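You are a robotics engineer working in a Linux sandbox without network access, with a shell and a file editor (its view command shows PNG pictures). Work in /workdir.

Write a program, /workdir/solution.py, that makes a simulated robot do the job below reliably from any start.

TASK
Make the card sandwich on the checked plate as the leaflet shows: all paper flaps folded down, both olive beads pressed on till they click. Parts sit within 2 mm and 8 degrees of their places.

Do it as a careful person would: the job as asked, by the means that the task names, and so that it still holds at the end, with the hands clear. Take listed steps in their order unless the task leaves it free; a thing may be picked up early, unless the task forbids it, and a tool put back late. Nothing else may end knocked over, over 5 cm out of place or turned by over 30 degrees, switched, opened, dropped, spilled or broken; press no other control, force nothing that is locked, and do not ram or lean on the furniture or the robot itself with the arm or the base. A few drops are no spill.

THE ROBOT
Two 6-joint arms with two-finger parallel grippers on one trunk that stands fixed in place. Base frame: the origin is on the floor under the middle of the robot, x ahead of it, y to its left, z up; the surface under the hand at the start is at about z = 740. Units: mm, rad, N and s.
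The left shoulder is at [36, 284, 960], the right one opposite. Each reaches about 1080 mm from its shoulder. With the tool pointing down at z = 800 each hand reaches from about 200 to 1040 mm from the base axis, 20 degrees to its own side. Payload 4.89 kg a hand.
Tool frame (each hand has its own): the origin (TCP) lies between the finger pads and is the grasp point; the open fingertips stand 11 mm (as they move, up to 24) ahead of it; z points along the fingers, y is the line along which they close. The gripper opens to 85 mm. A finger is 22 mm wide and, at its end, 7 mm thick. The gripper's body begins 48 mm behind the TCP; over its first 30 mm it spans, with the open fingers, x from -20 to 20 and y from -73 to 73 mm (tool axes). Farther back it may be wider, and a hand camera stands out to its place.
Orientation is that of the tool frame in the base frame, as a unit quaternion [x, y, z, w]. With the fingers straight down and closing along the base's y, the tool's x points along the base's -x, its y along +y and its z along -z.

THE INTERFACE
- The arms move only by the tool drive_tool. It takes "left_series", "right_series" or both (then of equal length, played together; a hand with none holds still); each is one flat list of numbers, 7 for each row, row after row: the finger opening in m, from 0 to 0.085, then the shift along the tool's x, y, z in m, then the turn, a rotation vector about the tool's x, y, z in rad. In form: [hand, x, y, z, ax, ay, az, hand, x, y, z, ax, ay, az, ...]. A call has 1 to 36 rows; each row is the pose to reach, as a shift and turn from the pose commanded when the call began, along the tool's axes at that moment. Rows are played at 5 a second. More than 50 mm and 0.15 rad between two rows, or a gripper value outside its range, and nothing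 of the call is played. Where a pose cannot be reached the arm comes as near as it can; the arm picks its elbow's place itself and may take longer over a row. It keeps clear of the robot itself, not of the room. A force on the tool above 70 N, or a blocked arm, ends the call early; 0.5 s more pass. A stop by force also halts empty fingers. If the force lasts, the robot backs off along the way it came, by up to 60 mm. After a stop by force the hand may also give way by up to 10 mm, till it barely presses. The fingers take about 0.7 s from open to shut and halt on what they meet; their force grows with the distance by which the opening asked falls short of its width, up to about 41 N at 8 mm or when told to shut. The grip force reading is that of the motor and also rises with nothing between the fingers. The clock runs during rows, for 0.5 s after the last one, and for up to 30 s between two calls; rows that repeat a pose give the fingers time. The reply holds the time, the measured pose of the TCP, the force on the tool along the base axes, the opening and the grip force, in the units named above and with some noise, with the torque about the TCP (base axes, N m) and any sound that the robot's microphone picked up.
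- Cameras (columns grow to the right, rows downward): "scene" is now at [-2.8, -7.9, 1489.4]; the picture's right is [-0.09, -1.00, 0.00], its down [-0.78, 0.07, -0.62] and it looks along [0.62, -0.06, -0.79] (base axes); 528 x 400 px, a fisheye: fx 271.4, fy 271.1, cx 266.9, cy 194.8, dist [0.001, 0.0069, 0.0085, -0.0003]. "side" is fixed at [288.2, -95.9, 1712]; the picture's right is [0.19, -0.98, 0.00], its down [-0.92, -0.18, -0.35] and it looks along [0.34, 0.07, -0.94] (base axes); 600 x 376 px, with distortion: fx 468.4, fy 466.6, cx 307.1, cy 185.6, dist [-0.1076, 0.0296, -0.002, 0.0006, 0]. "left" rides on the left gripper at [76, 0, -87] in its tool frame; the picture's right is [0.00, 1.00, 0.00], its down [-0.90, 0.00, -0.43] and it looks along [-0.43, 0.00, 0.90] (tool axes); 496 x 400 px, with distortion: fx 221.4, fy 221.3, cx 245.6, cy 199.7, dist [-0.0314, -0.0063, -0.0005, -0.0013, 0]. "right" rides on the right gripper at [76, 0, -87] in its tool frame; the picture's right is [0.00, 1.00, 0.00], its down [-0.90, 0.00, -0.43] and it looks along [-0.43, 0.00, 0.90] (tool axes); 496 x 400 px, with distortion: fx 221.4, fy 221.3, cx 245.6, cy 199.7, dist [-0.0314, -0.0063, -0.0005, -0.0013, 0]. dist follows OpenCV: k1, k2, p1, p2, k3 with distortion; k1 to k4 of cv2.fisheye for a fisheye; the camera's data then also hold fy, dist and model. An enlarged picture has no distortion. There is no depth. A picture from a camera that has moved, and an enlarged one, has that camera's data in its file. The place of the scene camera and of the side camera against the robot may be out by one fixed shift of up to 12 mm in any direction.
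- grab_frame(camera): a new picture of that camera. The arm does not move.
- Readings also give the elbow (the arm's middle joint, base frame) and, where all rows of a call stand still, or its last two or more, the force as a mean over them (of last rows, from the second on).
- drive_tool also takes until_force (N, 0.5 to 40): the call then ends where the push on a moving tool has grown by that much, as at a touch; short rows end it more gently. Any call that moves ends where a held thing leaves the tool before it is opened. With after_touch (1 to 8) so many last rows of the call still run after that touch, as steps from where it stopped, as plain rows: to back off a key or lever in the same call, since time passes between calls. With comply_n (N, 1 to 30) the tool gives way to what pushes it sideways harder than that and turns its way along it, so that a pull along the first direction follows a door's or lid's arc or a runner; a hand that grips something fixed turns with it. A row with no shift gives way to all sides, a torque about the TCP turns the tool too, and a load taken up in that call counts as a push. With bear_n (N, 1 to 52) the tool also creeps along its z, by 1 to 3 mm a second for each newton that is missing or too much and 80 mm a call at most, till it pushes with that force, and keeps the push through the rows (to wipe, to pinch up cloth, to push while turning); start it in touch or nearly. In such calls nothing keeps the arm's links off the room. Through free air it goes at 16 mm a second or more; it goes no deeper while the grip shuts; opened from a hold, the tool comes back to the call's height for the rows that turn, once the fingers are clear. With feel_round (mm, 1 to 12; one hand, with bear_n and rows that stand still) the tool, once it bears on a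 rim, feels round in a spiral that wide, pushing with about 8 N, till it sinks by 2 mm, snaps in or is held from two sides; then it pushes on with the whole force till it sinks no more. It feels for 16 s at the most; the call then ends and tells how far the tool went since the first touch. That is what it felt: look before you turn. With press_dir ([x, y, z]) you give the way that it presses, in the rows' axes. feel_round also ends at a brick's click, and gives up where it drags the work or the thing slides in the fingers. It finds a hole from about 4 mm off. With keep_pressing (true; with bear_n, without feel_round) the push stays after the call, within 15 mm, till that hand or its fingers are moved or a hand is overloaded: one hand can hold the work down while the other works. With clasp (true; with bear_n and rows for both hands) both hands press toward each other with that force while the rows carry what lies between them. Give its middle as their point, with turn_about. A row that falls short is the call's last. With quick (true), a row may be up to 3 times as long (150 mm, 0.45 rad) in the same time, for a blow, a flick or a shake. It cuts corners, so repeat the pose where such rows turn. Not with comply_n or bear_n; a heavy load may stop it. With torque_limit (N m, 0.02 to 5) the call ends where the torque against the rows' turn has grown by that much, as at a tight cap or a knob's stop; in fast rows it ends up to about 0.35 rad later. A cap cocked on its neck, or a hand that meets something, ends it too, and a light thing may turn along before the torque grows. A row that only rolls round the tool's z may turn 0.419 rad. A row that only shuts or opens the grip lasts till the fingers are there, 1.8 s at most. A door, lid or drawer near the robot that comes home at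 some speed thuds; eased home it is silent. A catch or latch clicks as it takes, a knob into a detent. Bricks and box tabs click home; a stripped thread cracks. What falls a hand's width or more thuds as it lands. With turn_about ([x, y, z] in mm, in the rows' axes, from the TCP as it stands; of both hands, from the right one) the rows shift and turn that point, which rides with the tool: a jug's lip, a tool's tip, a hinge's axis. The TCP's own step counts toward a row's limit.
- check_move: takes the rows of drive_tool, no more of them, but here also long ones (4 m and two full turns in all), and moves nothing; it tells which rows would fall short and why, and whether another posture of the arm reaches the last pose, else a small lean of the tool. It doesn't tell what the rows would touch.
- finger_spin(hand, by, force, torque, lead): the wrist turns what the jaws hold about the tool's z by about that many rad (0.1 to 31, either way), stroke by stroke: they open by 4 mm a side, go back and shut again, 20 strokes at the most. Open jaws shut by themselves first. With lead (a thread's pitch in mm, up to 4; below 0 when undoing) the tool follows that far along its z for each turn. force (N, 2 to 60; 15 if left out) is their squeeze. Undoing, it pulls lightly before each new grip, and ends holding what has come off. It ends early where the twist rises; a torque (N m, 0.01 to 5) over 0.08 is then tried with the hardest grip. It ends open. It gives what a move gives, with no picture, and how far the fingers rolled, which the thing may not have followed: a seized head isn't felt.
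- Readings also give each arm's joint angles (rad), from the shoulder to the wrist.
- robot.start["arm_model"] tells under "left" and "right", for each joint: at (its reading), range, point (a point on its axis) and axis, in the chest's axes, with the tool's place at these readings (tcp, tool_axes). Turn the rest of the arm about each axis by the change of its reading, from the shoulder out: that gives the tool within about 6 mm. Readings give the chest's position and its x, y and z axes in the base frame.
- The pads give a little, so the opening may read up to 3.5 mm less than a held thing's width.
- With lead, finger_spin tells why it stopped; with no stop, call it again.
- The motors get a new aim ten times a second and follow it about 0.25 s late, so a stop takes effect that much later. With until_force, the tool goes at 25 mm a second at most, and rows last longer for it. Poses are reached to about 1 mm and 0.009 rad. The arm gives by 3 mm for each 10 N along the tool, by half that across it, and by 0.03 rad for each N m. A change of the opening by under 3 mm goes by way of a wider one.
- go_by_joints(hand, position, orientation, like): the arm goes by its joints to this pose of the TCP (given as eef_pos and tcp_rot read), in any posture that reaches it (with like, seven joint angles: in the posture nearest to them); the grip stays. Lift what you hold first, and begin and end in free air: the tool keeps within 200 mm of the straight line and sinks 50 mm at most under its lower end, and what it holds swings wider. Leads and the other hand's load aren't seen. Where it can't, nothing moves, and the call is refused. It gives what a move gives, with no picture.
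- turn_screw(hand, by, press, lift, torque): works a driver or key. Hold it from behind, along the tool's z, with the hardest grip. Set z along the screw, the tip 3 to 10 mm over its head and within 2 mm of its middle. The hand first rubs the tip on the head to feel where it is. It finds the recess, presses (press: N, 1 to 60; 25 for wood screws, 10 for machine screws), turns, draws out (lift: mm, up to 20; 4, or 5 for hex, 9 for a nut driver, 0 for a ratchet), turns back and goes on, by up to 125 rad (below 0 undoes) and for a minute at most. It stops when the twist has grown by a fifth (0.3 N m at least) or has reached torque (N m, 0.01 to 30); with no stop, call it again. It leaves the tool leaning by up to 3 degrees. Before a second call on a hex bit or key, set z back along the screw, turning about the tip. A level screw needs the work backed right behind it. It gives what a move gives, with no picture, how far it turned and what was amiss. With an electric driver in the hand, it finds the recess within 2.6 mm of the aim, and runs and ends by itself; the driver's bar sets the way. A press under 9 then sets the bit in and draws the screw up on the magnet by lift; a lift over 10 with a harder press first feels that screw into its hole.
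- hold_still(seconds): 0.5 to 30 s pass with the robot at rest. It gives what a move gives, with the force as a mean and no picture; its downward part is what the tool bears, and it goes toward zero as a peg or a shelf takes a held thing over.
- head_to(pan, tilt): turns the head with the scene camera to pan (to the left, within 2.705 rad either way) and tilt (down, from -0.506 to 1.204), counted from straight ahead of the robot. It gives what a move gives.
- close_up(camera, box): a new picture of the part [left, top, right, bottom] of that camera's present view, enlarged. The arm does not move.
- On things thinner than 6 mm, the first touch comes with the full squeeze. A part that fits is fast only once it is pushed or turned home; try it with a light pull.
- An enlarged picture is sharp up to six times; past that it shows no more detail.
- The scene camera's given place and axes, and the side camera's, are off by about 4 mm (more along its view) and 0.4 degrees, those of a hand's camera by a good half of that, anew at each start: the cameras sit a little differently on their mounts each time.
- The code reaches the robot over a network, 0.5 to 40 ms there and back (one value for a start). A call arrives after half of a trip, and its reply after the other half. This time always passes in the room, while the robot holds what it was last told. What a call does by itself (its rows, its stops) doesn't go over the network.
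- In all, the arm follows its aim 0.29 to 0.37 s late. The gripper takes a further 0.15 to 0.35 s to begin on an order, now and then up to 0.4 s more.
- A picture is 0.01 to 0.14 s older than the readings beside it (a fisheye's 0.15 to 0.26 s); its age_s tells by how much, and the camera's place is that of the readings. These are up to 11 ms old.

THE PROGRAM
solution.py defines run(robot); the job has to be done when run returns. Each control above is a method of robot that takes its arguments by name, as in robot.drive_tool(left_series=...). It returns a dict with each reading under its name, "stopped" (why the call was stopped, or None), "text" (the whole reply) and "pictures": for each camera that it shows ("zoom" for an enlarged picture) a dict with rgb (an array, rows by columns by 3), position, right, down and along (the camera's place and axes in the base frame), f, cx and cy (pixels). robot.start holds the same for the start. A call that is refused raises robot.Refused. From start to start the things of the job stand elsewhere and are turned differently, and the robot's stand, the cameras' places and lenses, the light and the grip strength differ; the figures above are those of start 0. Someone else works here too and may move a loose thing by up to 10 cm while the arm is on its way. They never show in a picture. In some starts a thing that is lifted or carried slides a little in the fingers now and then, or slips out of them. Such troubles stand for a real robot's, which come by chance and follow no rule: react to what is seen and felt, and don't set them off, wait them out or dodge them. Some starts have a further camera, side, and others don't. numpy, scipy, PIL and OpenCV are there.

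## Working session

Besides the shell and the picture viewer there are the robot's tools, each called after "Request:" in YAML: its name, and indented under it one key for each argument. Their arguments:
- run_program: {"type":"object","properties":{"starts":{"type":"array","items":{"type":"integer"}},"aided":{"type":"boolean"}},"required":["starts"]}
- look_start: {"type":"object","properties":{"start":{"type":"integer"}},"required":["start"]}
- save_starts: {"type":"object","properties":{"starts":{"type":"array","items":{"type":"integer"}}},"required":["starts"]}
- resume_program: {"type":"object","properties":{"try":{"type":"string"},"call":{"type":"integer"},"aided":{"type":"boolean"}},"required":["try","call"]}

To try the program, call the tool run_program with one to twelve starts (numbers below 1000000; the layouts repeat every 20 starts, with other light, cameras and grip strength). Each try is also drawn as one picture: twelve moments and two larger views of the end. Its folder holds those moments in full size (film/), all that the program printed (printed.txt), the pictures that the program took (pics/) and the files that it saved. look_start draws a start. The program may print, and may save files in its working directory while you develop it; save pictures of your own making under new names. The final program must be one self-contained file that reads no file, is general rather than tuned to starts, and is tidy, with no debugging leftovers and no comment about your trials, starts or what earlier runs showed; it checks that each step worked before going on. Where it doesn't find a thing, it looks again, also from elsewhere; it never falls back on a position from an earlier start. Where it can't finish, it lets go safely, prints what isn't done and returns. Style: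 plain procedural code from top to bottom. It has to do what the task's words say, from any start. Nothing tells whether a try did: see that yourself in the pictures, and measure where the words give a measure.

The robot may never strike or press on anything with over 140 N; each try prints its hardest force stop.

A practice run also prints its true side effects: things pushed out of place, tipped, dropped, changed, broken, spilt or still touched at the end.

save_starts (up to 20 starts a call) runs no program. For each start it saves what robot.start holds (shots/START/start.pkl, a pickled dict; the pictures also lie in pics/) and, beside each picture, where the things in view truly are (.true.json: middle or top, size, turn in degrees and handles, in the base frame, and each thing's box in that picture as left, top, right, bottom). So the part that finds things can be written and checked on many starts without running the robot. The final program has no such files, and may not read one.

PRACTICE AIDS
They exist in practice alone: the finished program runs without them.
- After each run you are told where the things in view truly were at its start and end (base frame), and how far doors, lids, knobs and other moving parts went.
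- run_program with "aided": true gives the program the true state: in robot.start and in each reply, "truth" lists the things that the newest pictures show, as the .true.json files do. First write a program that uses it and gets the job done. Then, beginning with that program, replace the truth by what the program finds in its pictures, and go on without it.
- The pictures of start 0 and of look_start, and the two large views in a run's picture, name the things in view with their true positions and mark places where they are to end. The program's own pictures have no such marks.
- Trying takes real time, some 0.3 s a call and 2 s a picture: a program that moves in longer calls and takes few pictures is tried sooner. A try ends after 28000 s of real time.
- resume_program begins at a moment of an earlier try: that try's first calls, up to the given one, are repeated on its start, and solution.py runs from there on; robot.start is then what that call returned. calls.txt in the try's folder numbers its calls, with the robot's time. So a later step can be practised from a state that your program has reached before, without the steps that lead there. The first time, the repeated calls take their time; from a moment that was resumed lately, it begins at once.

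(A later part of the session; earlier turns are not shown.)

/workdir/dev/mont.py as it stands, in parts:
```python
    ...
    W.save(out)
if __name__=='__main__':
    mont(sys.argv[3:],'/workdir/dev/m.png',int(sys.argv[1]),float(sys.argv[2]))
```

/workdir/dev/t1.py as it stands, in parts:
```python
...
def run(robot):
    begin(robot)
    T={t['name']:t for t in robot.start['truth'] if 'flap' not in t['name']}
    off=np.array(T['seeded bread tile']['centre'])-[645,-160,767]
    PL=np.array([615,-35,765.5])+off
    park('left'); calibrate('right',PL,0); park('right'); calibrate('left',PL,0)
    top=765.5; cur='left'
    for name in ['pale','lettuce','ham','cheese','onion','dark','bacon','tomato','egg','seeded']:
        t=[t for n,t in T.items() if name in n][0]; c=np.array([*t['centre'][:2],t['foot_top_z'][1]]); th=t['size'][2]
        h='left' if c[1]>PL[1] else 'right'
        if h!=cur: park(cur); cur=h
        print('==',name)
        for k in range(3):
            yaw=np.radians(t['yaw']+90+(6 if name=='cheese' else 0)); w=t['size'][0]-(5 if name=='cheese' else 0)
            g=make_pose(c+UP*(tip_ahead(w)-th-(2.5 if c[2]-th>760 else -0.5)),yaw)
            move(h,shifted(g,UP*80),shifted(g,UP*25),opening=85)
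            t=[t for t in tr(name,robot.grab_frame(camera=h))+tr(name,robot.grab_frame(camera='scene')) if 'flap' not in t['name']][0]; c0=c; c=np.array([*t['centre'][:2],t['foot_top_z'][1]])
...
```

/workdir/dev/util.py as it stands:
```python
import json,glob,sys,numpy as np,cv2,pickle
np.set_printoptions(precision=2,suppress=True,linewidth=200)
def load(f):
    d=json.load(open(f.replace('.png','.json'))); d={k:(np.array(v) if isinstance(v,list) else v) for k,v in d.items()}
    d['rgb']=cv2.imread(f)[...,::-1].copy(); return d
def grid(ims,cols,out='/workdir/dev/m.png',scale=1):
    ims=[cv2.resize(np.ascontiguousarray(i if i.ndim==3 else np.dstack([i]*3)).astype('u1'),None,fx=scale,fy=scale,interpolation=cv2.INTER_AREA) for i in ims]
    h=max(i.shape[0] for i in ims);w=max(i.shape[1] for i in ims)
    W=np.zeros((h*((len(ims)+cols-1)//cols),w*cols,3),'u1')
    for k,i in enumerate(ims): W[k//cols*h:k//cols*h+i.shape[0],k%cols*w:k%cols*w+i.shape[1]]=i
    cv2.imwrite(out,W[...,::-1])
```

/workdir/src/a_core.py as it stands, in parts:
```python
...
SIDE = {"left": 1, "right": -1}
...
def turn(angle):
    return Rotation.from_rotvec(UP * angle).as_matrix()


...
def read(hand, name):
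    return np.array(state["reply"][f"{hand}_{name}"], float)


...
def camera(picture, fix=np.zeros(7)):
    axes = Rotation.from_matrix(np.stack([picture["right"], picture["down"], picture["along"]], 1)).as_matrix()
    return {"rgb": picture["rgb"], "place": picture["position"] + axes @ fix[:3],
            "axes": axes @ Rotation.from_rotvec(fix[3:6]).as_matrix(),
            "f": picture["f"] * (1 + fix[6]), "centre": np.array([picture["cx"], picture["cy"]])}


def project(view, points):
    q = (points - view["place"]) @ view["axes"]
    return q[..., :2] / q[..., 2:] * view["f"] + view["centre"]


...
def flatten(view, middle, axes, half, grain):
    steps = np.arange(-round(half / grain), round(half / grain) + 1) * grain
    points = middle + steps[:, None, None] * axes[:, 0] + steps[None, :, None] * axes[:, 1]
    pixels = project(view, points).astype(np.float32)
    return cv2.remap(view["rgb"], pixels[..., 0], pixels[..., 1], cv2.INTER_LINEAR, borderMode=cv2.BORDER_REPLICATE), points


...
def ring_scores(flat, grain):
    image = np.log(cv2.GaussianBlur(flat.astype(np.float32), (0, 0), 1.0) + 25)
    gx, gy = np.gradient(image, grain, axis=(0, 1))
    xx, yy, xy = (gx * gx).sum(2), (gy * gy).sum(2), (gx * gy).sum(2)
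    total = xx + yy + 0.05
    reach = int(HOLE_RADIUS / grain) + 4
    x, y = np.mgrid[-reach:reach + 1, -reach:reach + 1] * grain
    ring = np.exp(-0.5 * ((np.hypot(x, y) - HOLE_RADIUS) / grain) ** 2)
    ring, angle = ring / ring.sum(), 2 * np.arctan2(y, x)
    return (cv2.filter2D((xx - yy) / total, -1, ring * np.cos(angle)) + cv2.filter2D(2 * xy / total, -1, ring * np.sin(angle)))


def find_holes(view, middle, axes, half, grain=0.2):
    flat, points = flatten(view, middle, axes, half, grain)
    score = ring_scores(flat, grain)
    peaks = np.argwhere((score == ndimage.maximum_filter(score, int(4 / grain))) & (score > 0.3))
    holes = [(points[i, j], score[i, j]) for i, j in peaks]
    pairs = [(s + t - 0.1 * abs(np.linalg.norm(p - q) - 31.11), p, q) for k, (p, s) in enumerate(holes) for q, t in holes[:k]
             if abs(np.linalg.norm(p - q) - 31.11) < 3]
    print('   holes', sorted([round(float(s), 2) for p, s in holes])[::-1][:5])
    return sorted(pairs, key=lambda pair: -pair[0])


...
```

```bash
cd /workdir/dev; cat > v1.py <<'E'
from util import *
exec(open('/workdir/src/a_core.py').read())
ims=[]
for f in sorted(glob.glob('/workdir/runs/01[12]*/D.pkl')):
    D=pickle.load(open(f,'rb'))
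    X,Y=np.mgrid[250:-270:-1.,540:-540:-1.]; P=D['PL']+np.stack([X,Y,X*0],-1)
    M=np.zeros(X.shape+(3,),'u1'); best=np.zeros(X.shape)
    for h in SIDE:
        for v in D['survey'][h]:
            uv=project(v,P).astype('f4'); H,W=v['rgb'].shape[:2]
            d=np.minimum(np.minimum(uv[...,0],W-uv[...,0]),np.minimum(uv[...,1],H-uv[...,1]))
            m=d>best; M[m]=cv2.remap(v['rgb'],uv[...,0],uv[...,1],cv2.INTER_LINEAR)[m]; best[m]=d[m]
    ims.append(M)
print([round(v['f']) for v in D['survey']['left']])
grid(ims,2,scale=.8)
E
python3 v1.py; grep -h calib ../runs/01[12]*/log.txt
```

```text
[693, 701, 634, 884, 885, 852, 1028, 1030, 1012]
calib left [  0.41  -0.88  -1.65  -0.    -0.     0.     0.   715.07 -84.76 765.34  -0.     0.04] 0.059
calib right [ -1.59  -0.81  -3.73   0.    -0.     0.     0.   715.17 -84.8  765.63  -0.     0.02] 0.06
calib left [  0.15  -3.01   3.12   0.     0.    -0.    -0.   615.01 -35.64 765.84   0.     0.04] 0.056
calib right [  1.25  -0.96  -0.7    0.     0.     0.    -0.   615.13 -35.63 765.57   0.    -0.03] 0.072
calib left [  1.89  -0.21  -1.39  -0.01   0.     0.     0.   714.94 -35.24 765.67  -0.     0.01] 0.073
calib right [  0.95   0.41   0.83  -0.     0.     0.    -0.   714.98 -35.29 765.22  -0.     0.04] 0.056
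calib left [ -0.2   -2.24   1.09  -0.     0.    -0.     0.   614.87  15.39 765.3    0.    -0.03] 0.058
calib right [  0.96   1.78  -2.36   0.     0.     0.    -0.   615.05  15.47 765.89  -0.     0.03] 0.075
calib left [ -0.31   2.63   2.55  -0.     0.    -0.    -0.   714.86 -35.16 765.11  -0.     0.01] 0.098
calib right [  0.67  -0.11   1.53  -0.01  -0.     0.     0.   714.85 -35.07 765.37  -0.     0.02] 0.052
calib left [ -0.52   1.05  -2.76  -0.     0.    -0.    -0.   614.96 -85.07 765.35   0.     0.04] 0.063
calib right [ -0.61   1.81   1.7   -0.     0.    -0.     0.   615.01 -85.03 765.42  -0.    -0.02] 0.066
```

View /workdir/dev/m.png

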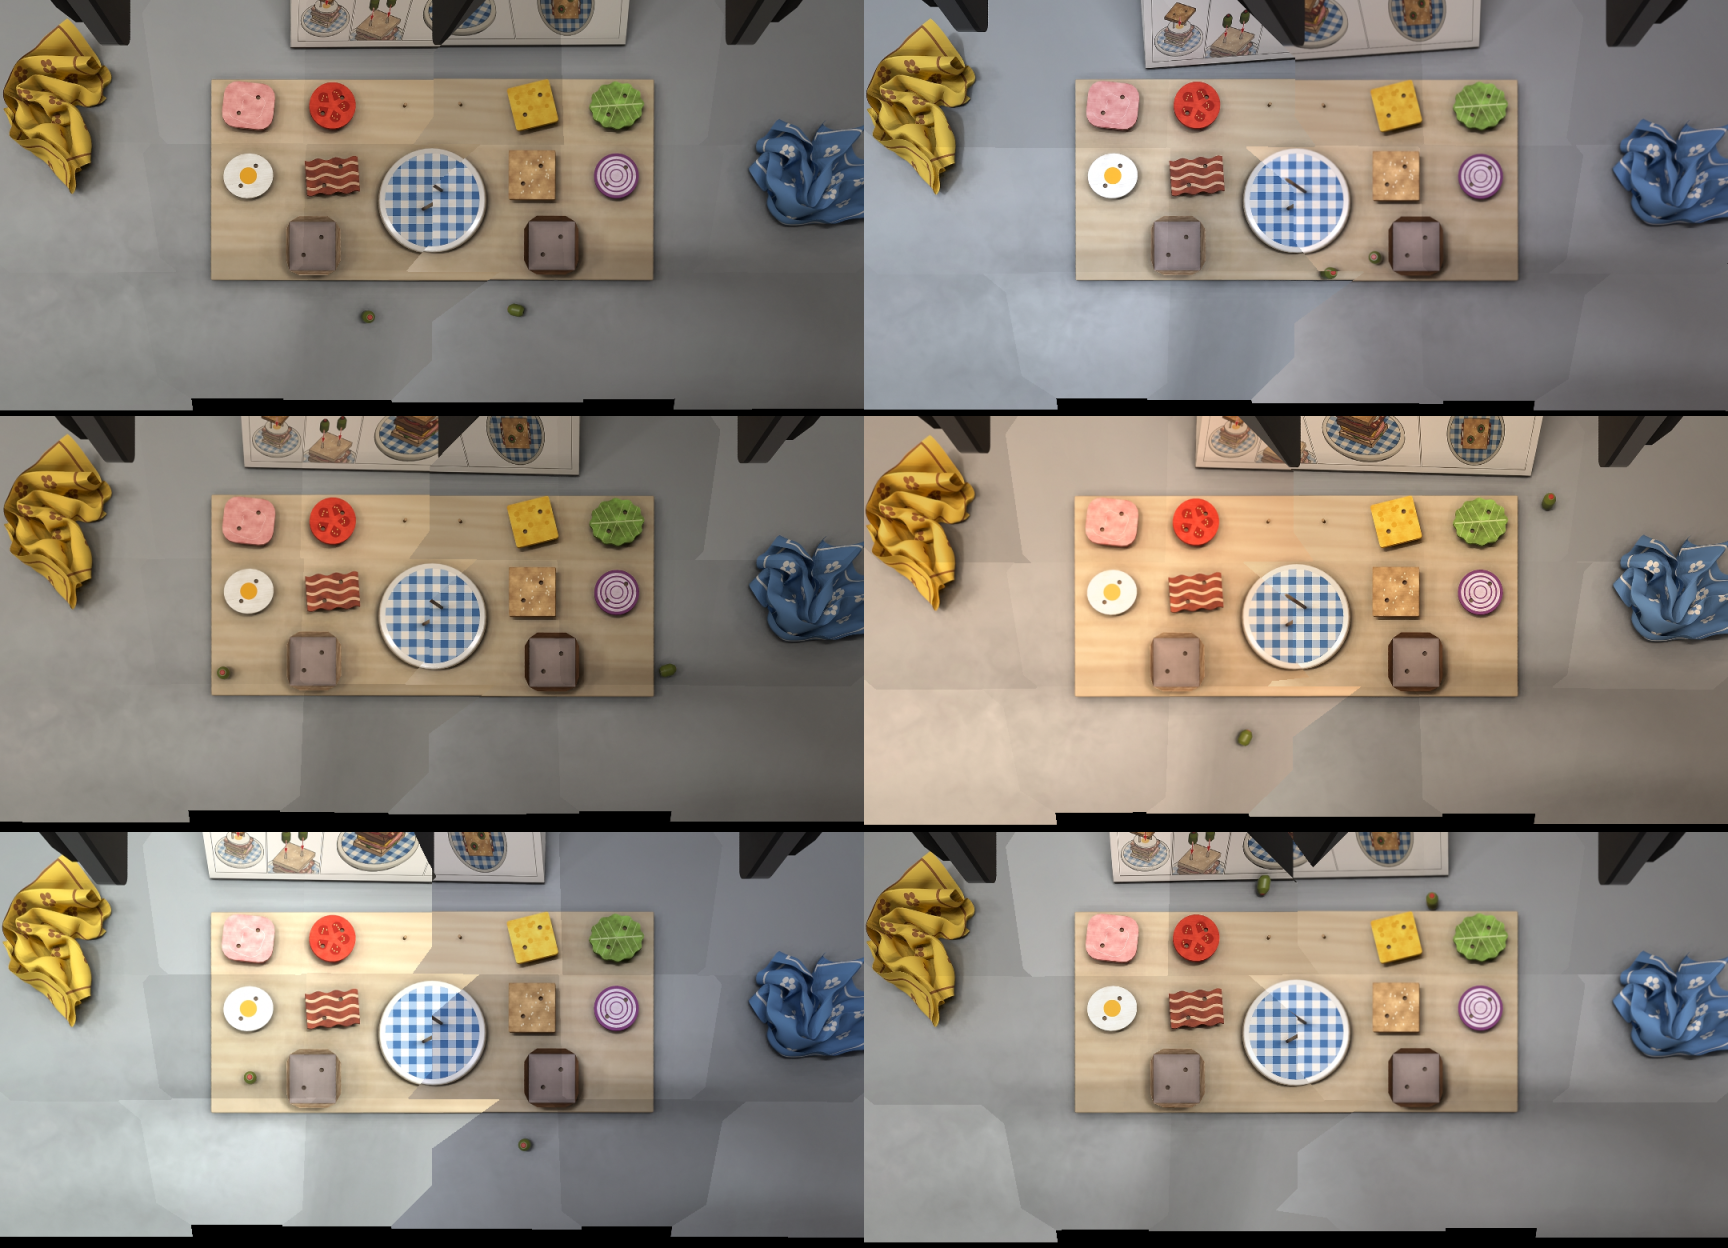

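```bash
cd /workdir/dev; cat > p1.py <<'E'
from util import *
exec(open('/workdir/src/a_core.py').read().replace("    print('   holes'","    #print('   holes'").replace("total = xx + yy + 0.05","total = xx + yy + 0.002/grain**2"))
def white_of(view,middle):
    flat,points=flatten(view,middle,np.eye(3),38,1.0)
    px=flat.reshape(-1,3).astype(float)+1
    blue=px[:,2]/px[:,0]
    w=px[(blue<np.quantile(blue,.2))&(px[:,1]>np.median(px[:,1]))]
    w=w[w.max(1)<=max(250,np.quantile(w.max(1),.2))]
    return np.median(w/w[:,1:2],0),np.median(w,0)
def bal(v,w): v=dict(v); v['rgb']=(v['rgb']/w).astype('f4'); return v
def mosaic(views,mid,half,grain):
    tot=0;ws=1e-6
    for v in views:
        flat,points=flatten(v,mid,np.eye(3),half,grain); uv=project(v,points)
        w=np.clip(np.minimum(uv,np.array(v['rgb'].shape[1::-1])-uv).min(-1),0,40)[...,None].astype('f4')
        tot=tot+flat*w; ws=ws+w
    return tot/ws,points
def feats(flat,points,c,ang):
    q=(points-c)@turn(ang); r=np.hypot(q[...,0],q[...,1]); L=np.log(flat+5)
    ch=np.stack([L[...,0]-L[...,1],L[...,2]-L[...,1]],-1)
    ring=(r>19)&(r<22)|(r>10.5)&(r<12); sq=np.maximum(abs(q[...,0])-30,abs(q[...,1])-28.5); rim=(sq>1)&(sq<4)&(np.minimum(abs(q[...,0]),abs(q[...,1]))<16)
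    return np.r_[ch[r<8].mean(0),ch[ring].mean(0),np.median(L[rim][:,0])-np.median(L[ring][:,0]),np.median(ch[rim],0)]
DS=[]
for f in sorted(glob.glob('/workdir/runs/01[12]*/D.pkl')):
    D=pickle.load(open(f,'rb')); D['W']={h:white_of(camera(D['plate'][h]),D['PL'])[0] for h in SIDE}; DS.append(D)
if __name__=='__main__':
  F={}
  for D in DS:
    print([white_of(camera(D['plate'][h]),D['PL']) for h in SIDE])
    for h,t,vs in D['cards']:
        c=np.array([*t['centre'][:2],t['foot_top_z'][1]])
        for v in vs:
            v=bal(v,D['W'][h]); s,p,q=find_holes(v,c,np.eye(3),30)[0]
            F.setdefault(t['name'],[]).append(np.r_[feats(*flatten(v,c,np.eye(3),40,.5),(p+q)/2,np.radians(t['yaw']+90)),s])
    for h,s in SIDE.items():
        flat,points=mosaic([bal(v,D['W'][h]) for v in D['survey'][h]],D['PL']+[-10,s*210,1],250,.5)
        score=ring_scores(flat,.5)
        pk=np.argwhere((score == ndimage.maximum_filter(score,8))&(score>.25)); H=[(points[i,j],score[i,j]) for i,j in pk]
        prs=sorted([(s+t,(p+q)/2) for k,(p,s) in enumerate(H) for q,t in H[:k] if abs(np.linalg.norm(p-q)-31.1)<3],key=lambda a:-a[0])
        print(h,[(round(float(s),2),round(min(np.linalg.norm(c[:2]-t['centre'][:2]) for _,t,_ in D['cards']))) for s,c in prs[:8]])
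  for k,v in F.items(): print(f'{k:22}',np.mean(v,0),np.abs(v-np.mean(v,0)).max(0))
  grid([bal(v,D['W'][h])['rgb'].clip(0,255) for D in DS for h,t,vs in D['beads'] for v in vs[::3]],8,scale=.45)
E
python3 p1.py | sed 's/array//g'
```

```text
[(([1.06, 1.  , 0.93]), ([124., 116., 108.])), (([1.05, 1.  , 0.95]), ([146., 139., 131.]))]
left [(1.87, 0), (1.82, 1), (1.79, 1), (1.36, 0), (1.11, 6), (1.03, 6), (1.01, 217), (1.0, 3)]
right [(1.81, 2), (1.81, 2), (1.79, 1), (1.68, 1), (1.51, 7), (1.45, 9), (1.41, 110), (1.39, 123)]
[(([1.02, 1.  , 1.01]), ([135., 133., 135.])), (([1.05, 1.  , 0.98]), ([171., 162., 159.]))]
left [(1.87, 1), (1.79, 1), (1.78, 1), (1.37, 1), (1.09, 6), (1.02, 3), (1.02, 6), (1.02, 162)]
right [(1.82, 1), (1.81, 0), (1.79, 0), (1.69, 0), (1.56, 99), (1.55, 111), (1.48, 104), (1.48, 102)]
[(([1.08, 1.  , 0.9 ]), ([144.5, 133. , 119. ])), (([1.06, 1.  , 0.92]), ([149., 140., 128.]))]
left [(1.86, 1), (1.83, 2), (1.82, 2), (1.36, 1), (1.26, 125), (1.21, 146), (1.17, 131), (1.15, 148)]
right [(1.79, 1), (1.79, 1), (1.79, 1), (1.68, 1), (1.52, 8), (1.48, 103), (1.47, 96), (1.47, 8)]
[(([1.17, 1.  , 0.85]), ([186., 159., 137.])), (([1.11, 1.  , 0.88]), ([203., 182., 161.]))]
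left [(1.86, 0), (1.84, 1), (1.81, 0), (1.28, 1), (1.07, 6), (1.05, 6), (0.98, 3), (0.96, 217)]
right [(1.78, 1), (1.78, 1), (1.77, 1), (1.65, 0), (1.59, 8), (1.54, 9), (1.45, 102), (1.44, 109)]
[(([1.02, 1.  , 0.94]), ([159., 154., 143.])), (([1.02, 1.  , 1.  ]), ([136., 133., 132.]))]
left [(1.85, 0), (1.82, 0), (1.76, 0), (1.3, 1), (1.26, 112), (1.2, 128), (1.17, 108), (1.17, 116)]
right [(1.8, 1), (1.78, 1), (1.76, 0), (1.67, 0), (1.57, 8), (1.5, 121), (1.48, 8), (1.46, 120)]
[(([1.07, 1.  , 0.94]), ([115. , 107. , 100.5])), (([1.05, 1.  , 0.95]), ([160., 152., 145.]))]
left [(1.86, 0), (1.78, 0), (1.77, 0), (1.36, 1), (1.2, 136), (1.08, 6), (1.06, 139), (1.05, 139)]
right [(1.82, 2), (1.81, 1), (1.79, 1), (1.67, 1), (1.52, 109), (1.51, 7), (1.45, 107), (1.45, 111)]
pale bread tile        [ 0.1  -0.02  0.09 -0.01 -0.05  0.18 -0.22  1.83] [0.03 0.03 0.02 0.02 0.16 0.02 0.03 0.05]
punched ham card       [ 0.37 -0.02  0.34 -0.01 -0.05  0.17 -0.08  1.86] [0.05 0.03 0.04 0.02 0.14 0.1  0.07 0.03]
punched bacon card     [ 0.54 -0.25  0.51 -0.23  0.34  0.14 -0.17  1.39] [0.07 0.08 0.04 0.05 0.18 0.04 0.02 0.17]
punched tomato card    [ 1.17 -0.33  1.21 -0.3   0.08  0.15 -0.16  1.62] [0.09 0.12 0.07 0.1  0.2  0.07 0.03 0.11]
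punched egg card       [ 0.32 -1.33 -0.01 -0.02 -0.12  0.08 -0.16  1.89] [0.05 0.18 0.02 0.02 0.24 0.02 0.02 0.02]
punched lettuce card   [-0.2  -0.67 -0.22 -0.71  0.37  0.01 -0.2   1.78] [0.03 0.06 0.02 0.05 0.15 0.05 0.05 0.08]
punched cheese card    [ 0.22 -1.1   0.21 -1.07 -0.14  0.13 -0.22  1.86] [0.04 0.1  0.03 0.08 0.19 0.03 0.05 0.04]
punched onion card     [ 0.19  0.18  0.28  0.28  0.03  0.11 -0.15  1.61] [0.04 0.03 0.05 0.03 0.28 0.02 0.03 0.12]
dark bread tile        [ 0.11 -0.02  0.1  -0.01 -0.58  0.38 -0.39  1.86] [0.03 0.02 0.02 0.02 0.2  0.02 0.04 0.05]
seeded bread tile      [ 0.21 -0.34  0.22 -0.35 -0.09  0.12 -0.18  1.85] [0.04 0.04 0.03 0.03 0.21 0.03 0.04 0.03]
```

View /workdir/dev/m.png

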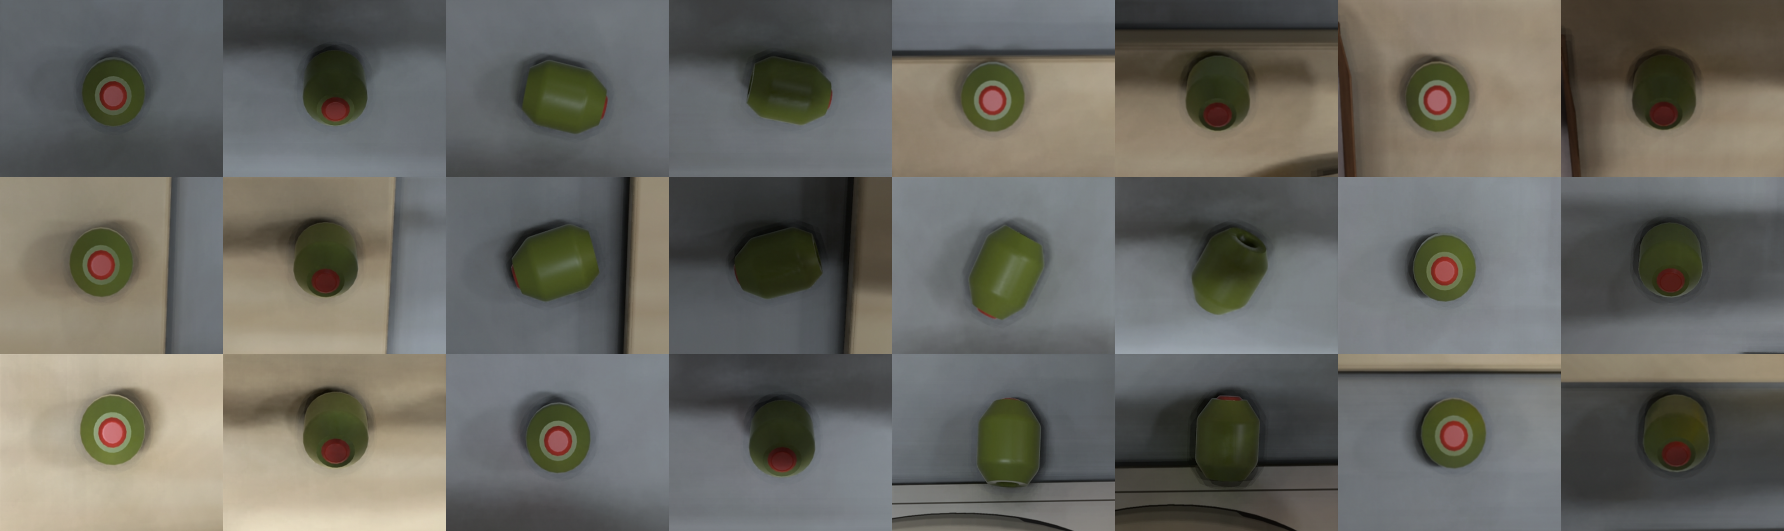

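```bash
cd /workdir && ls && ls src dev runs && cat src/a_core.py
```

```text
dev
pics
runs
shots
solution.py
src
start0
dev:
cal0.py
h1.py
lib0.py
m.png
m2.png
mont.py
p1.py
quiet.py
side0.png
side18.png
side9.png
t1.py
t2.py
tab.py
util.py
v1.py

runs:
002_start0
003_start0
004_start0
005_start0
006_start9
007_start0
008_start0
008_start1
008_start2
008_start3
009_start0
011_start5
012_start14
012_start16
012_start19
012_start6
012_start9

src:
a_core.py
import cv2
import numpy as np
from scipy import ndimage
from scipy.optimize import least_squares
from scipy.spatial.transform import Rotation

UP = np.array([0.0, 0.0, 1.0])
TOOL_DOWN = np.diag([-1.0, 1.0, -1.0])
SIDE = {"left": 1, "right": -1}
CHECK = 9.833
PIN = np.array([-11.0, 11.0, 0.0])
PIN_HEIGHT = 53.0
HOLE_RADIUS = 2.75
LENS_PLACE = np.array([75.6, 0.0, -86.5])
LENS_AXES = np.array([[0.0, 1.0, 0.0], [-0.9026, 0.0, -0.4305], [-0.4305, 0.0, 0.9026]]).T

state = {}


def turn(angle):
    return Rotation.from_rotvec(UP * angle).as_matrix()


def unit(v):
    return v / np.linalg.norm(v, axis=-1, keepdims=True)


def wrap(angle, period=2 * np.pi):
    return (angle + period / 2) % period - period / 2


def make_pose(place, yaw=0.0, lean=(0.0, 0.0)):
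    return np.array([*place, lean[0], lean[1], yaw], float)


def axes_of(pose):
    return Rotation.from_rotvec([pose[3], pose[4], 0.0]).as_matrix() @ turn(pose[5]) @ TOOL_DOWN


def pose_of(place, axes, near_yaw=0.0):
    back = -axes[:, 2]
    hinge = np.cross(UP, back)
    lean = hinge / max(np.linalg.norm(hinge), 1e-9) * np.arctan2(np.linalg.norm(hinge), back[2])
    flat = Rotation.from_rotvec(-lean).as_matrix() @ axes @ TOOL_DOWN
    return make_pose(place, near_yaw + wrap(np.arctan2(flat[1, 0], flat[0, 0]) - near_yaw), lean)


def tip_ahead(opening):
    return np.interp(opening, [0, 16, 28, 40, 48, 57, 70, 85], [23.9, 24.3, 23.7, 22.5, 21.3, 19.5, 16.1, 11.0])


def read(hand, name):
    return np.array(state["reply"][f"{hand}_{name}"], float)


def measured(hand):
    axes = Rotation.from_quat(read(hand, "tcp_rot")).as_matrix()
    return pose_of(read(hand, "eef_pos"), axes, state["aim"][hand][5])


def play(hand, poses, openings, **options):
    for first in range(0, len(poses), 20):
        base = state["aim"][hand]
        axes = axes_of(base)
        series = []
        for pose, opening in zip(poses[first:first + 20], openings[first:first + 20]):
            shift = axes.T @ (pose[:3] - base[:3]) / 1000
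            series += [opening / 1000, *shift, *Rotation.from_matrix(axes.T @ axes_of(pose)).as_rotvec()]
        state["reply"] = state["robot"].drive_tool(**{f"{hand}_series": [float(v) for v in series]}, **options)
        state["aim"][hand], state["opening"][hand] = np.array(pose), opening
        if state["reply"]["stopped"]:
            state["aim"][hand] = base
            state["aim"][hand] = measured(hand)
            return False
        if np.linalg.norm(read(hand, "force")) < 3:
            state["aim"][hand] += (measured(hand) - pose) * [0.7, 0.7, 0.7, 0.4, 0.4, 0.4]
    return True


def move(hand, *goals, step=40.0, opening=None, settle=0, **options):
    poses, last = [], state["aim"][hand]
    for goal in goals:
        way = goal - last
        count = int(max(np.linalg.norm(way[:3]) / step, (np.hypot(*way[3:5]) + abs(way[5])) / 0.14)) + 1
        poses += [last + way * (k + 1) / count for k in range(count)]
        last = goal
    poses += [last] * settle
    opening = state["opening"][hand] if opening is None else opening
    return play(hand, poses, [opening] * len(poses), **options)


def shifted(pose, shift):
    return pose + np.r_[shift, 0.0, 0.0, 0.0]


def rise(hand, height, **options):
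    return move(hand, shifted(state["aim"][hand], UP * height), **options)


def set_fingers(hand, opening):
    play(hand, [state["aim"][hand]] * 2, [opening] * 2)


def park(hand):
    here = state["aim"][hand]
    move(hand, shifted(here, UP * max(0.0, 930 - here[2])), make_pose([450, 420 * SIDE[hand], 1000]), step=48, opening=85)


def camera(picture, fix=np.zeros(7)):
    axes = Rotation.from_matrix(np.stack([picture["right"], picture["down"], picture["along"]], 1)).as_matrix()
    return {"rgb": picture["rgb"], "place": picture["position"] + axes @ fix[:3],
            "axes": axes @ Rotation.from_rotvec(fix[3:6]).as_matrix(),
            "f": picture["f"] * (1 + fix[6]), "centre": np.array([picture["cx"], picture["cy"]])}


def project(view, points):
    q = (points - view["place"]) @ view["axes"]
    return q[..., :2] / q[..., 2:] * view["f"] + view["centre"]


def rays(view, pixels):
    flat = (pixels - view["centre"]) / view["f"]
    return unit(np.concatenate([flat, np.ones_like(flat[..., :1])], -1) @ view["axes"].T)


def on_level(view, pixels, height):
    way = rays(view, pixels)
    return view["place"] + way * (height - view["place"][2]) / way[..., 2:]


def snap(hand, point, half):
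    pose = measured(hand)
    axes = axes_of(pose)
    q = (point - pose[:3] - axes @ LENS_PLACE) @ axes @ LENS_AXES
    lens = state["lens"][hand]
    flat = q[:2] / q[2]
    flat = flat * (1 + lens["dist"][0] * flat @ flat)
    u, v = flat * lens["f"] + [lens["cx"], lens["cy"]]
    size = np.clip(half * lens["f"] / q[2], 20, 190)
    reach, limit = np.array([1.25 * size, size]), np.array(lens["rgb"].shape[1::-1])
    middle = np.clip([u, v], reach, limit - reach)
    box = [round(edge) for edge in (*(middle - reach), *(middle + reach))]
    return state["robot"].close_up(camera=hand, box=box)["pictures"]["zoom"]


def look(hand, point, half):
    return camera(snap(hand, point, half), state["fix"][hand])


def viewpoint(point, distance, yaw=0.0, pitch=0.0):
    pose = make_pose(point, yaw, turn(yaw)[:2, 1] * pitch)
    return shifted(pose, -axes_of(pose) @ (LENS_PLACE + LENS_AXES[:, 2] * distance))


def flatten(view, middle, axes, half, grain):
    steps = np.arange(-round(half / grain), round(half / grain) + 1) * grain
    points = middle + steps[:, None, None] * axes[:, 0] + steps[None, :, None] * axes[:, 1]
    pixels = project(view, points).astype(np.float32)
    return cv2.remap(view["rgb"], pixels[..., 0], pixels[..., 1], cv2.INTER_LINEAR, borderMode=cv2.BORDER_REPLICATE), points


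def sample(image, pixels):
    return ndimage.map_coordinates(image, [pixels[..., 1], pixels[..., 0]], order=1, cval=np.nan)


def check_edges(view, middle, yaw):
    lines = [(i, j) for i in range(-5, 6) for j in np.arange(-5.5, 6) if np.hypot(i, j) < 5.4]
    spots = np.array([[i, j, 0] for i, j in lines] + [[j, i, 0] for i, j in lines]) * CHECK
    normals = np.repeat([[1.0, 0, 0], [0, 1.0, 0]], len(lines), 0)
    across, along = np.linspace(-3, 3, 61), np.linspace(-2.5, 2.5, 7)
    grid = spots[:, None, None] + normals[:, None, None] * across[:, None, None] + normals[:, None, None, [1, 0, 2]] * along[:, None]
    pixels = project(view, grid @ turn(yaw).T + middle)
    red, blue = (sample(view["rgb"][..., k].astype(float), pixels) for k in (0, 2))
    slope = ndimage.gaussian_filter1d(red.mean(2), 3, order=1, axis=1)
    weight = np.clip(abs(slope) - 0.4 * abs(slope).max(1, keepdims=True), 1e-9, None)
    offset = weight @ across / weight.sum(1)
    good = np.isfinite(offset) & (blue.min((1, 2)) > 0.6 * blue.max((1, 2)))
    seen = project(view, (spots + normals * offset[:, None])[good] @ turn(yaw).T + middle)
    return seen, spots[good], normals[good], np.sign(slope.sum(1))[good]


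def calibrate(hand, middle, yaw):
    records = []
    for swing, pitch, distance in [(0, 0.3, 230), (1.4, 0, 240), (0.7, -0.35, 230), (-0.9, 0, 240), (0, -0.2, 330)]:
        move(hand, viewpoint(middle, distance, -SIDE[hand] * swing, pitch), step=48, opening=85, settle=2)
        picture = snap(hand, middle, 68)
        view = camera(picture)
        rgb = view["rgb"].astype(float)
        blue = ndimage.binary_opening((rgb[..., 2] - rgb[..., 0]) / (rgb[..., 2] + rgb[..., 0] + 1) > 0.1, iterations=2)
        points = on_level(view, np.argwhere(blue)[:, ::-1], middle[2])
        points = points[np.linalg.norm(points - middle, axis=1) < 70]
        centre, _ = cv2.minEnclosingCircle(points[:, :2].astype(np.float32))
        records.append((picture, *check_edges(view, np.array([*centre, middle[2]]), yaw)))

    def misfit(x):
        errors = [[x[6] * 20]]
        for picture, seen, spots, normals, sign in records:
            points = (on_level(camera(picture, x[:7]), seen, x[9]) - x[7:10]) @ turn(x[10])
            errors.append(((points - spots) * normals).sum(1) - sign * x[11])
        return np.concatenate(errors)

    fit = least_squares(misfit, np.r_[np.zeros(7), middle, yaw, 0], loss="soft_l1", f_scale=0.1, x_scale="jac")
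    print("calib", hand, fit.x.round(4), np.median(abs(fit.fun)).round(3))
    state["fix"][hand] = fit.x[:7]
    state["plate"][hand] = (fit.x[7:10], fit.x[10])


def ring_scores(flat, grain):
    image = np.log(cv2.GaussianBlur(flat.astype(np.float32), (0, 0), 1.0) + 25)
    gx, gy = np.gradient(image, grain, axis=(0, 1))
    xx, yy, xy = (gx * gx).sum(2), (gy * gy).sum(2), (gx * gy).sum(2)
    total = xx + yy + 0.05
    reach = int(HOLE_RADIUS / grain) + 4
    x, y = np.mgrid[-reach:reach + 1, -reach:reach + 1] * grain
    ring = np.exp(-0.5 * ((np.hypot(x, y) - HOLE_RADIUS) / grain) ** 2)
    ring, angle = ring / ring.sum(), 2 * np.arctan2(y, x)
    return (cv2.filter2D((xx - yy) / total, -1, ring * np.cos(angle)) + cv2.filter2D(2 * xy / total, -1, ring * np.sin(angle)))


def find_holes(view, middle, axes, half, grain=0.2):
    flat, points = flatten(view, middle, axes, half, grain)
    score = ring_scores(flat, grain)
    peaks = np.argwhere((score == ndimage.maximum_filter(score, int(4 / grain))) & (score > 0.3))
    holes = [(points[i, j], score[i, j]) for i, j in peaks]
    pairs = [(s + t - 0.1 * abs(np.linalg.norm(p - q) - 31.11), p, q) for k, (p, s) in enumerate(holes) for q, t in holes[:k]
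             if abs(np.linalg.norm(p - q) - 31.11) < 3]
    print('   holes', sorted([round(float(s), 2) for p, s in holes])[::-1][:5])
    return sorted(pairs, key=lambda pair: -pair[0])


def begin(robot):
    state.update(robot=robot, reply=robot.start, aim={hand: np.zeros(6) for hand in SIDE}, fix={}, plate={},
                 opening={hand: 85.0 for hand in SIDE})
    state["lens"] = {hand: robot.grab_frame(camera=hand)["pictures"][hand] for hand in SIDE}
    state["aim"] = {hand: measured(hand) for hand in SIDE}
```

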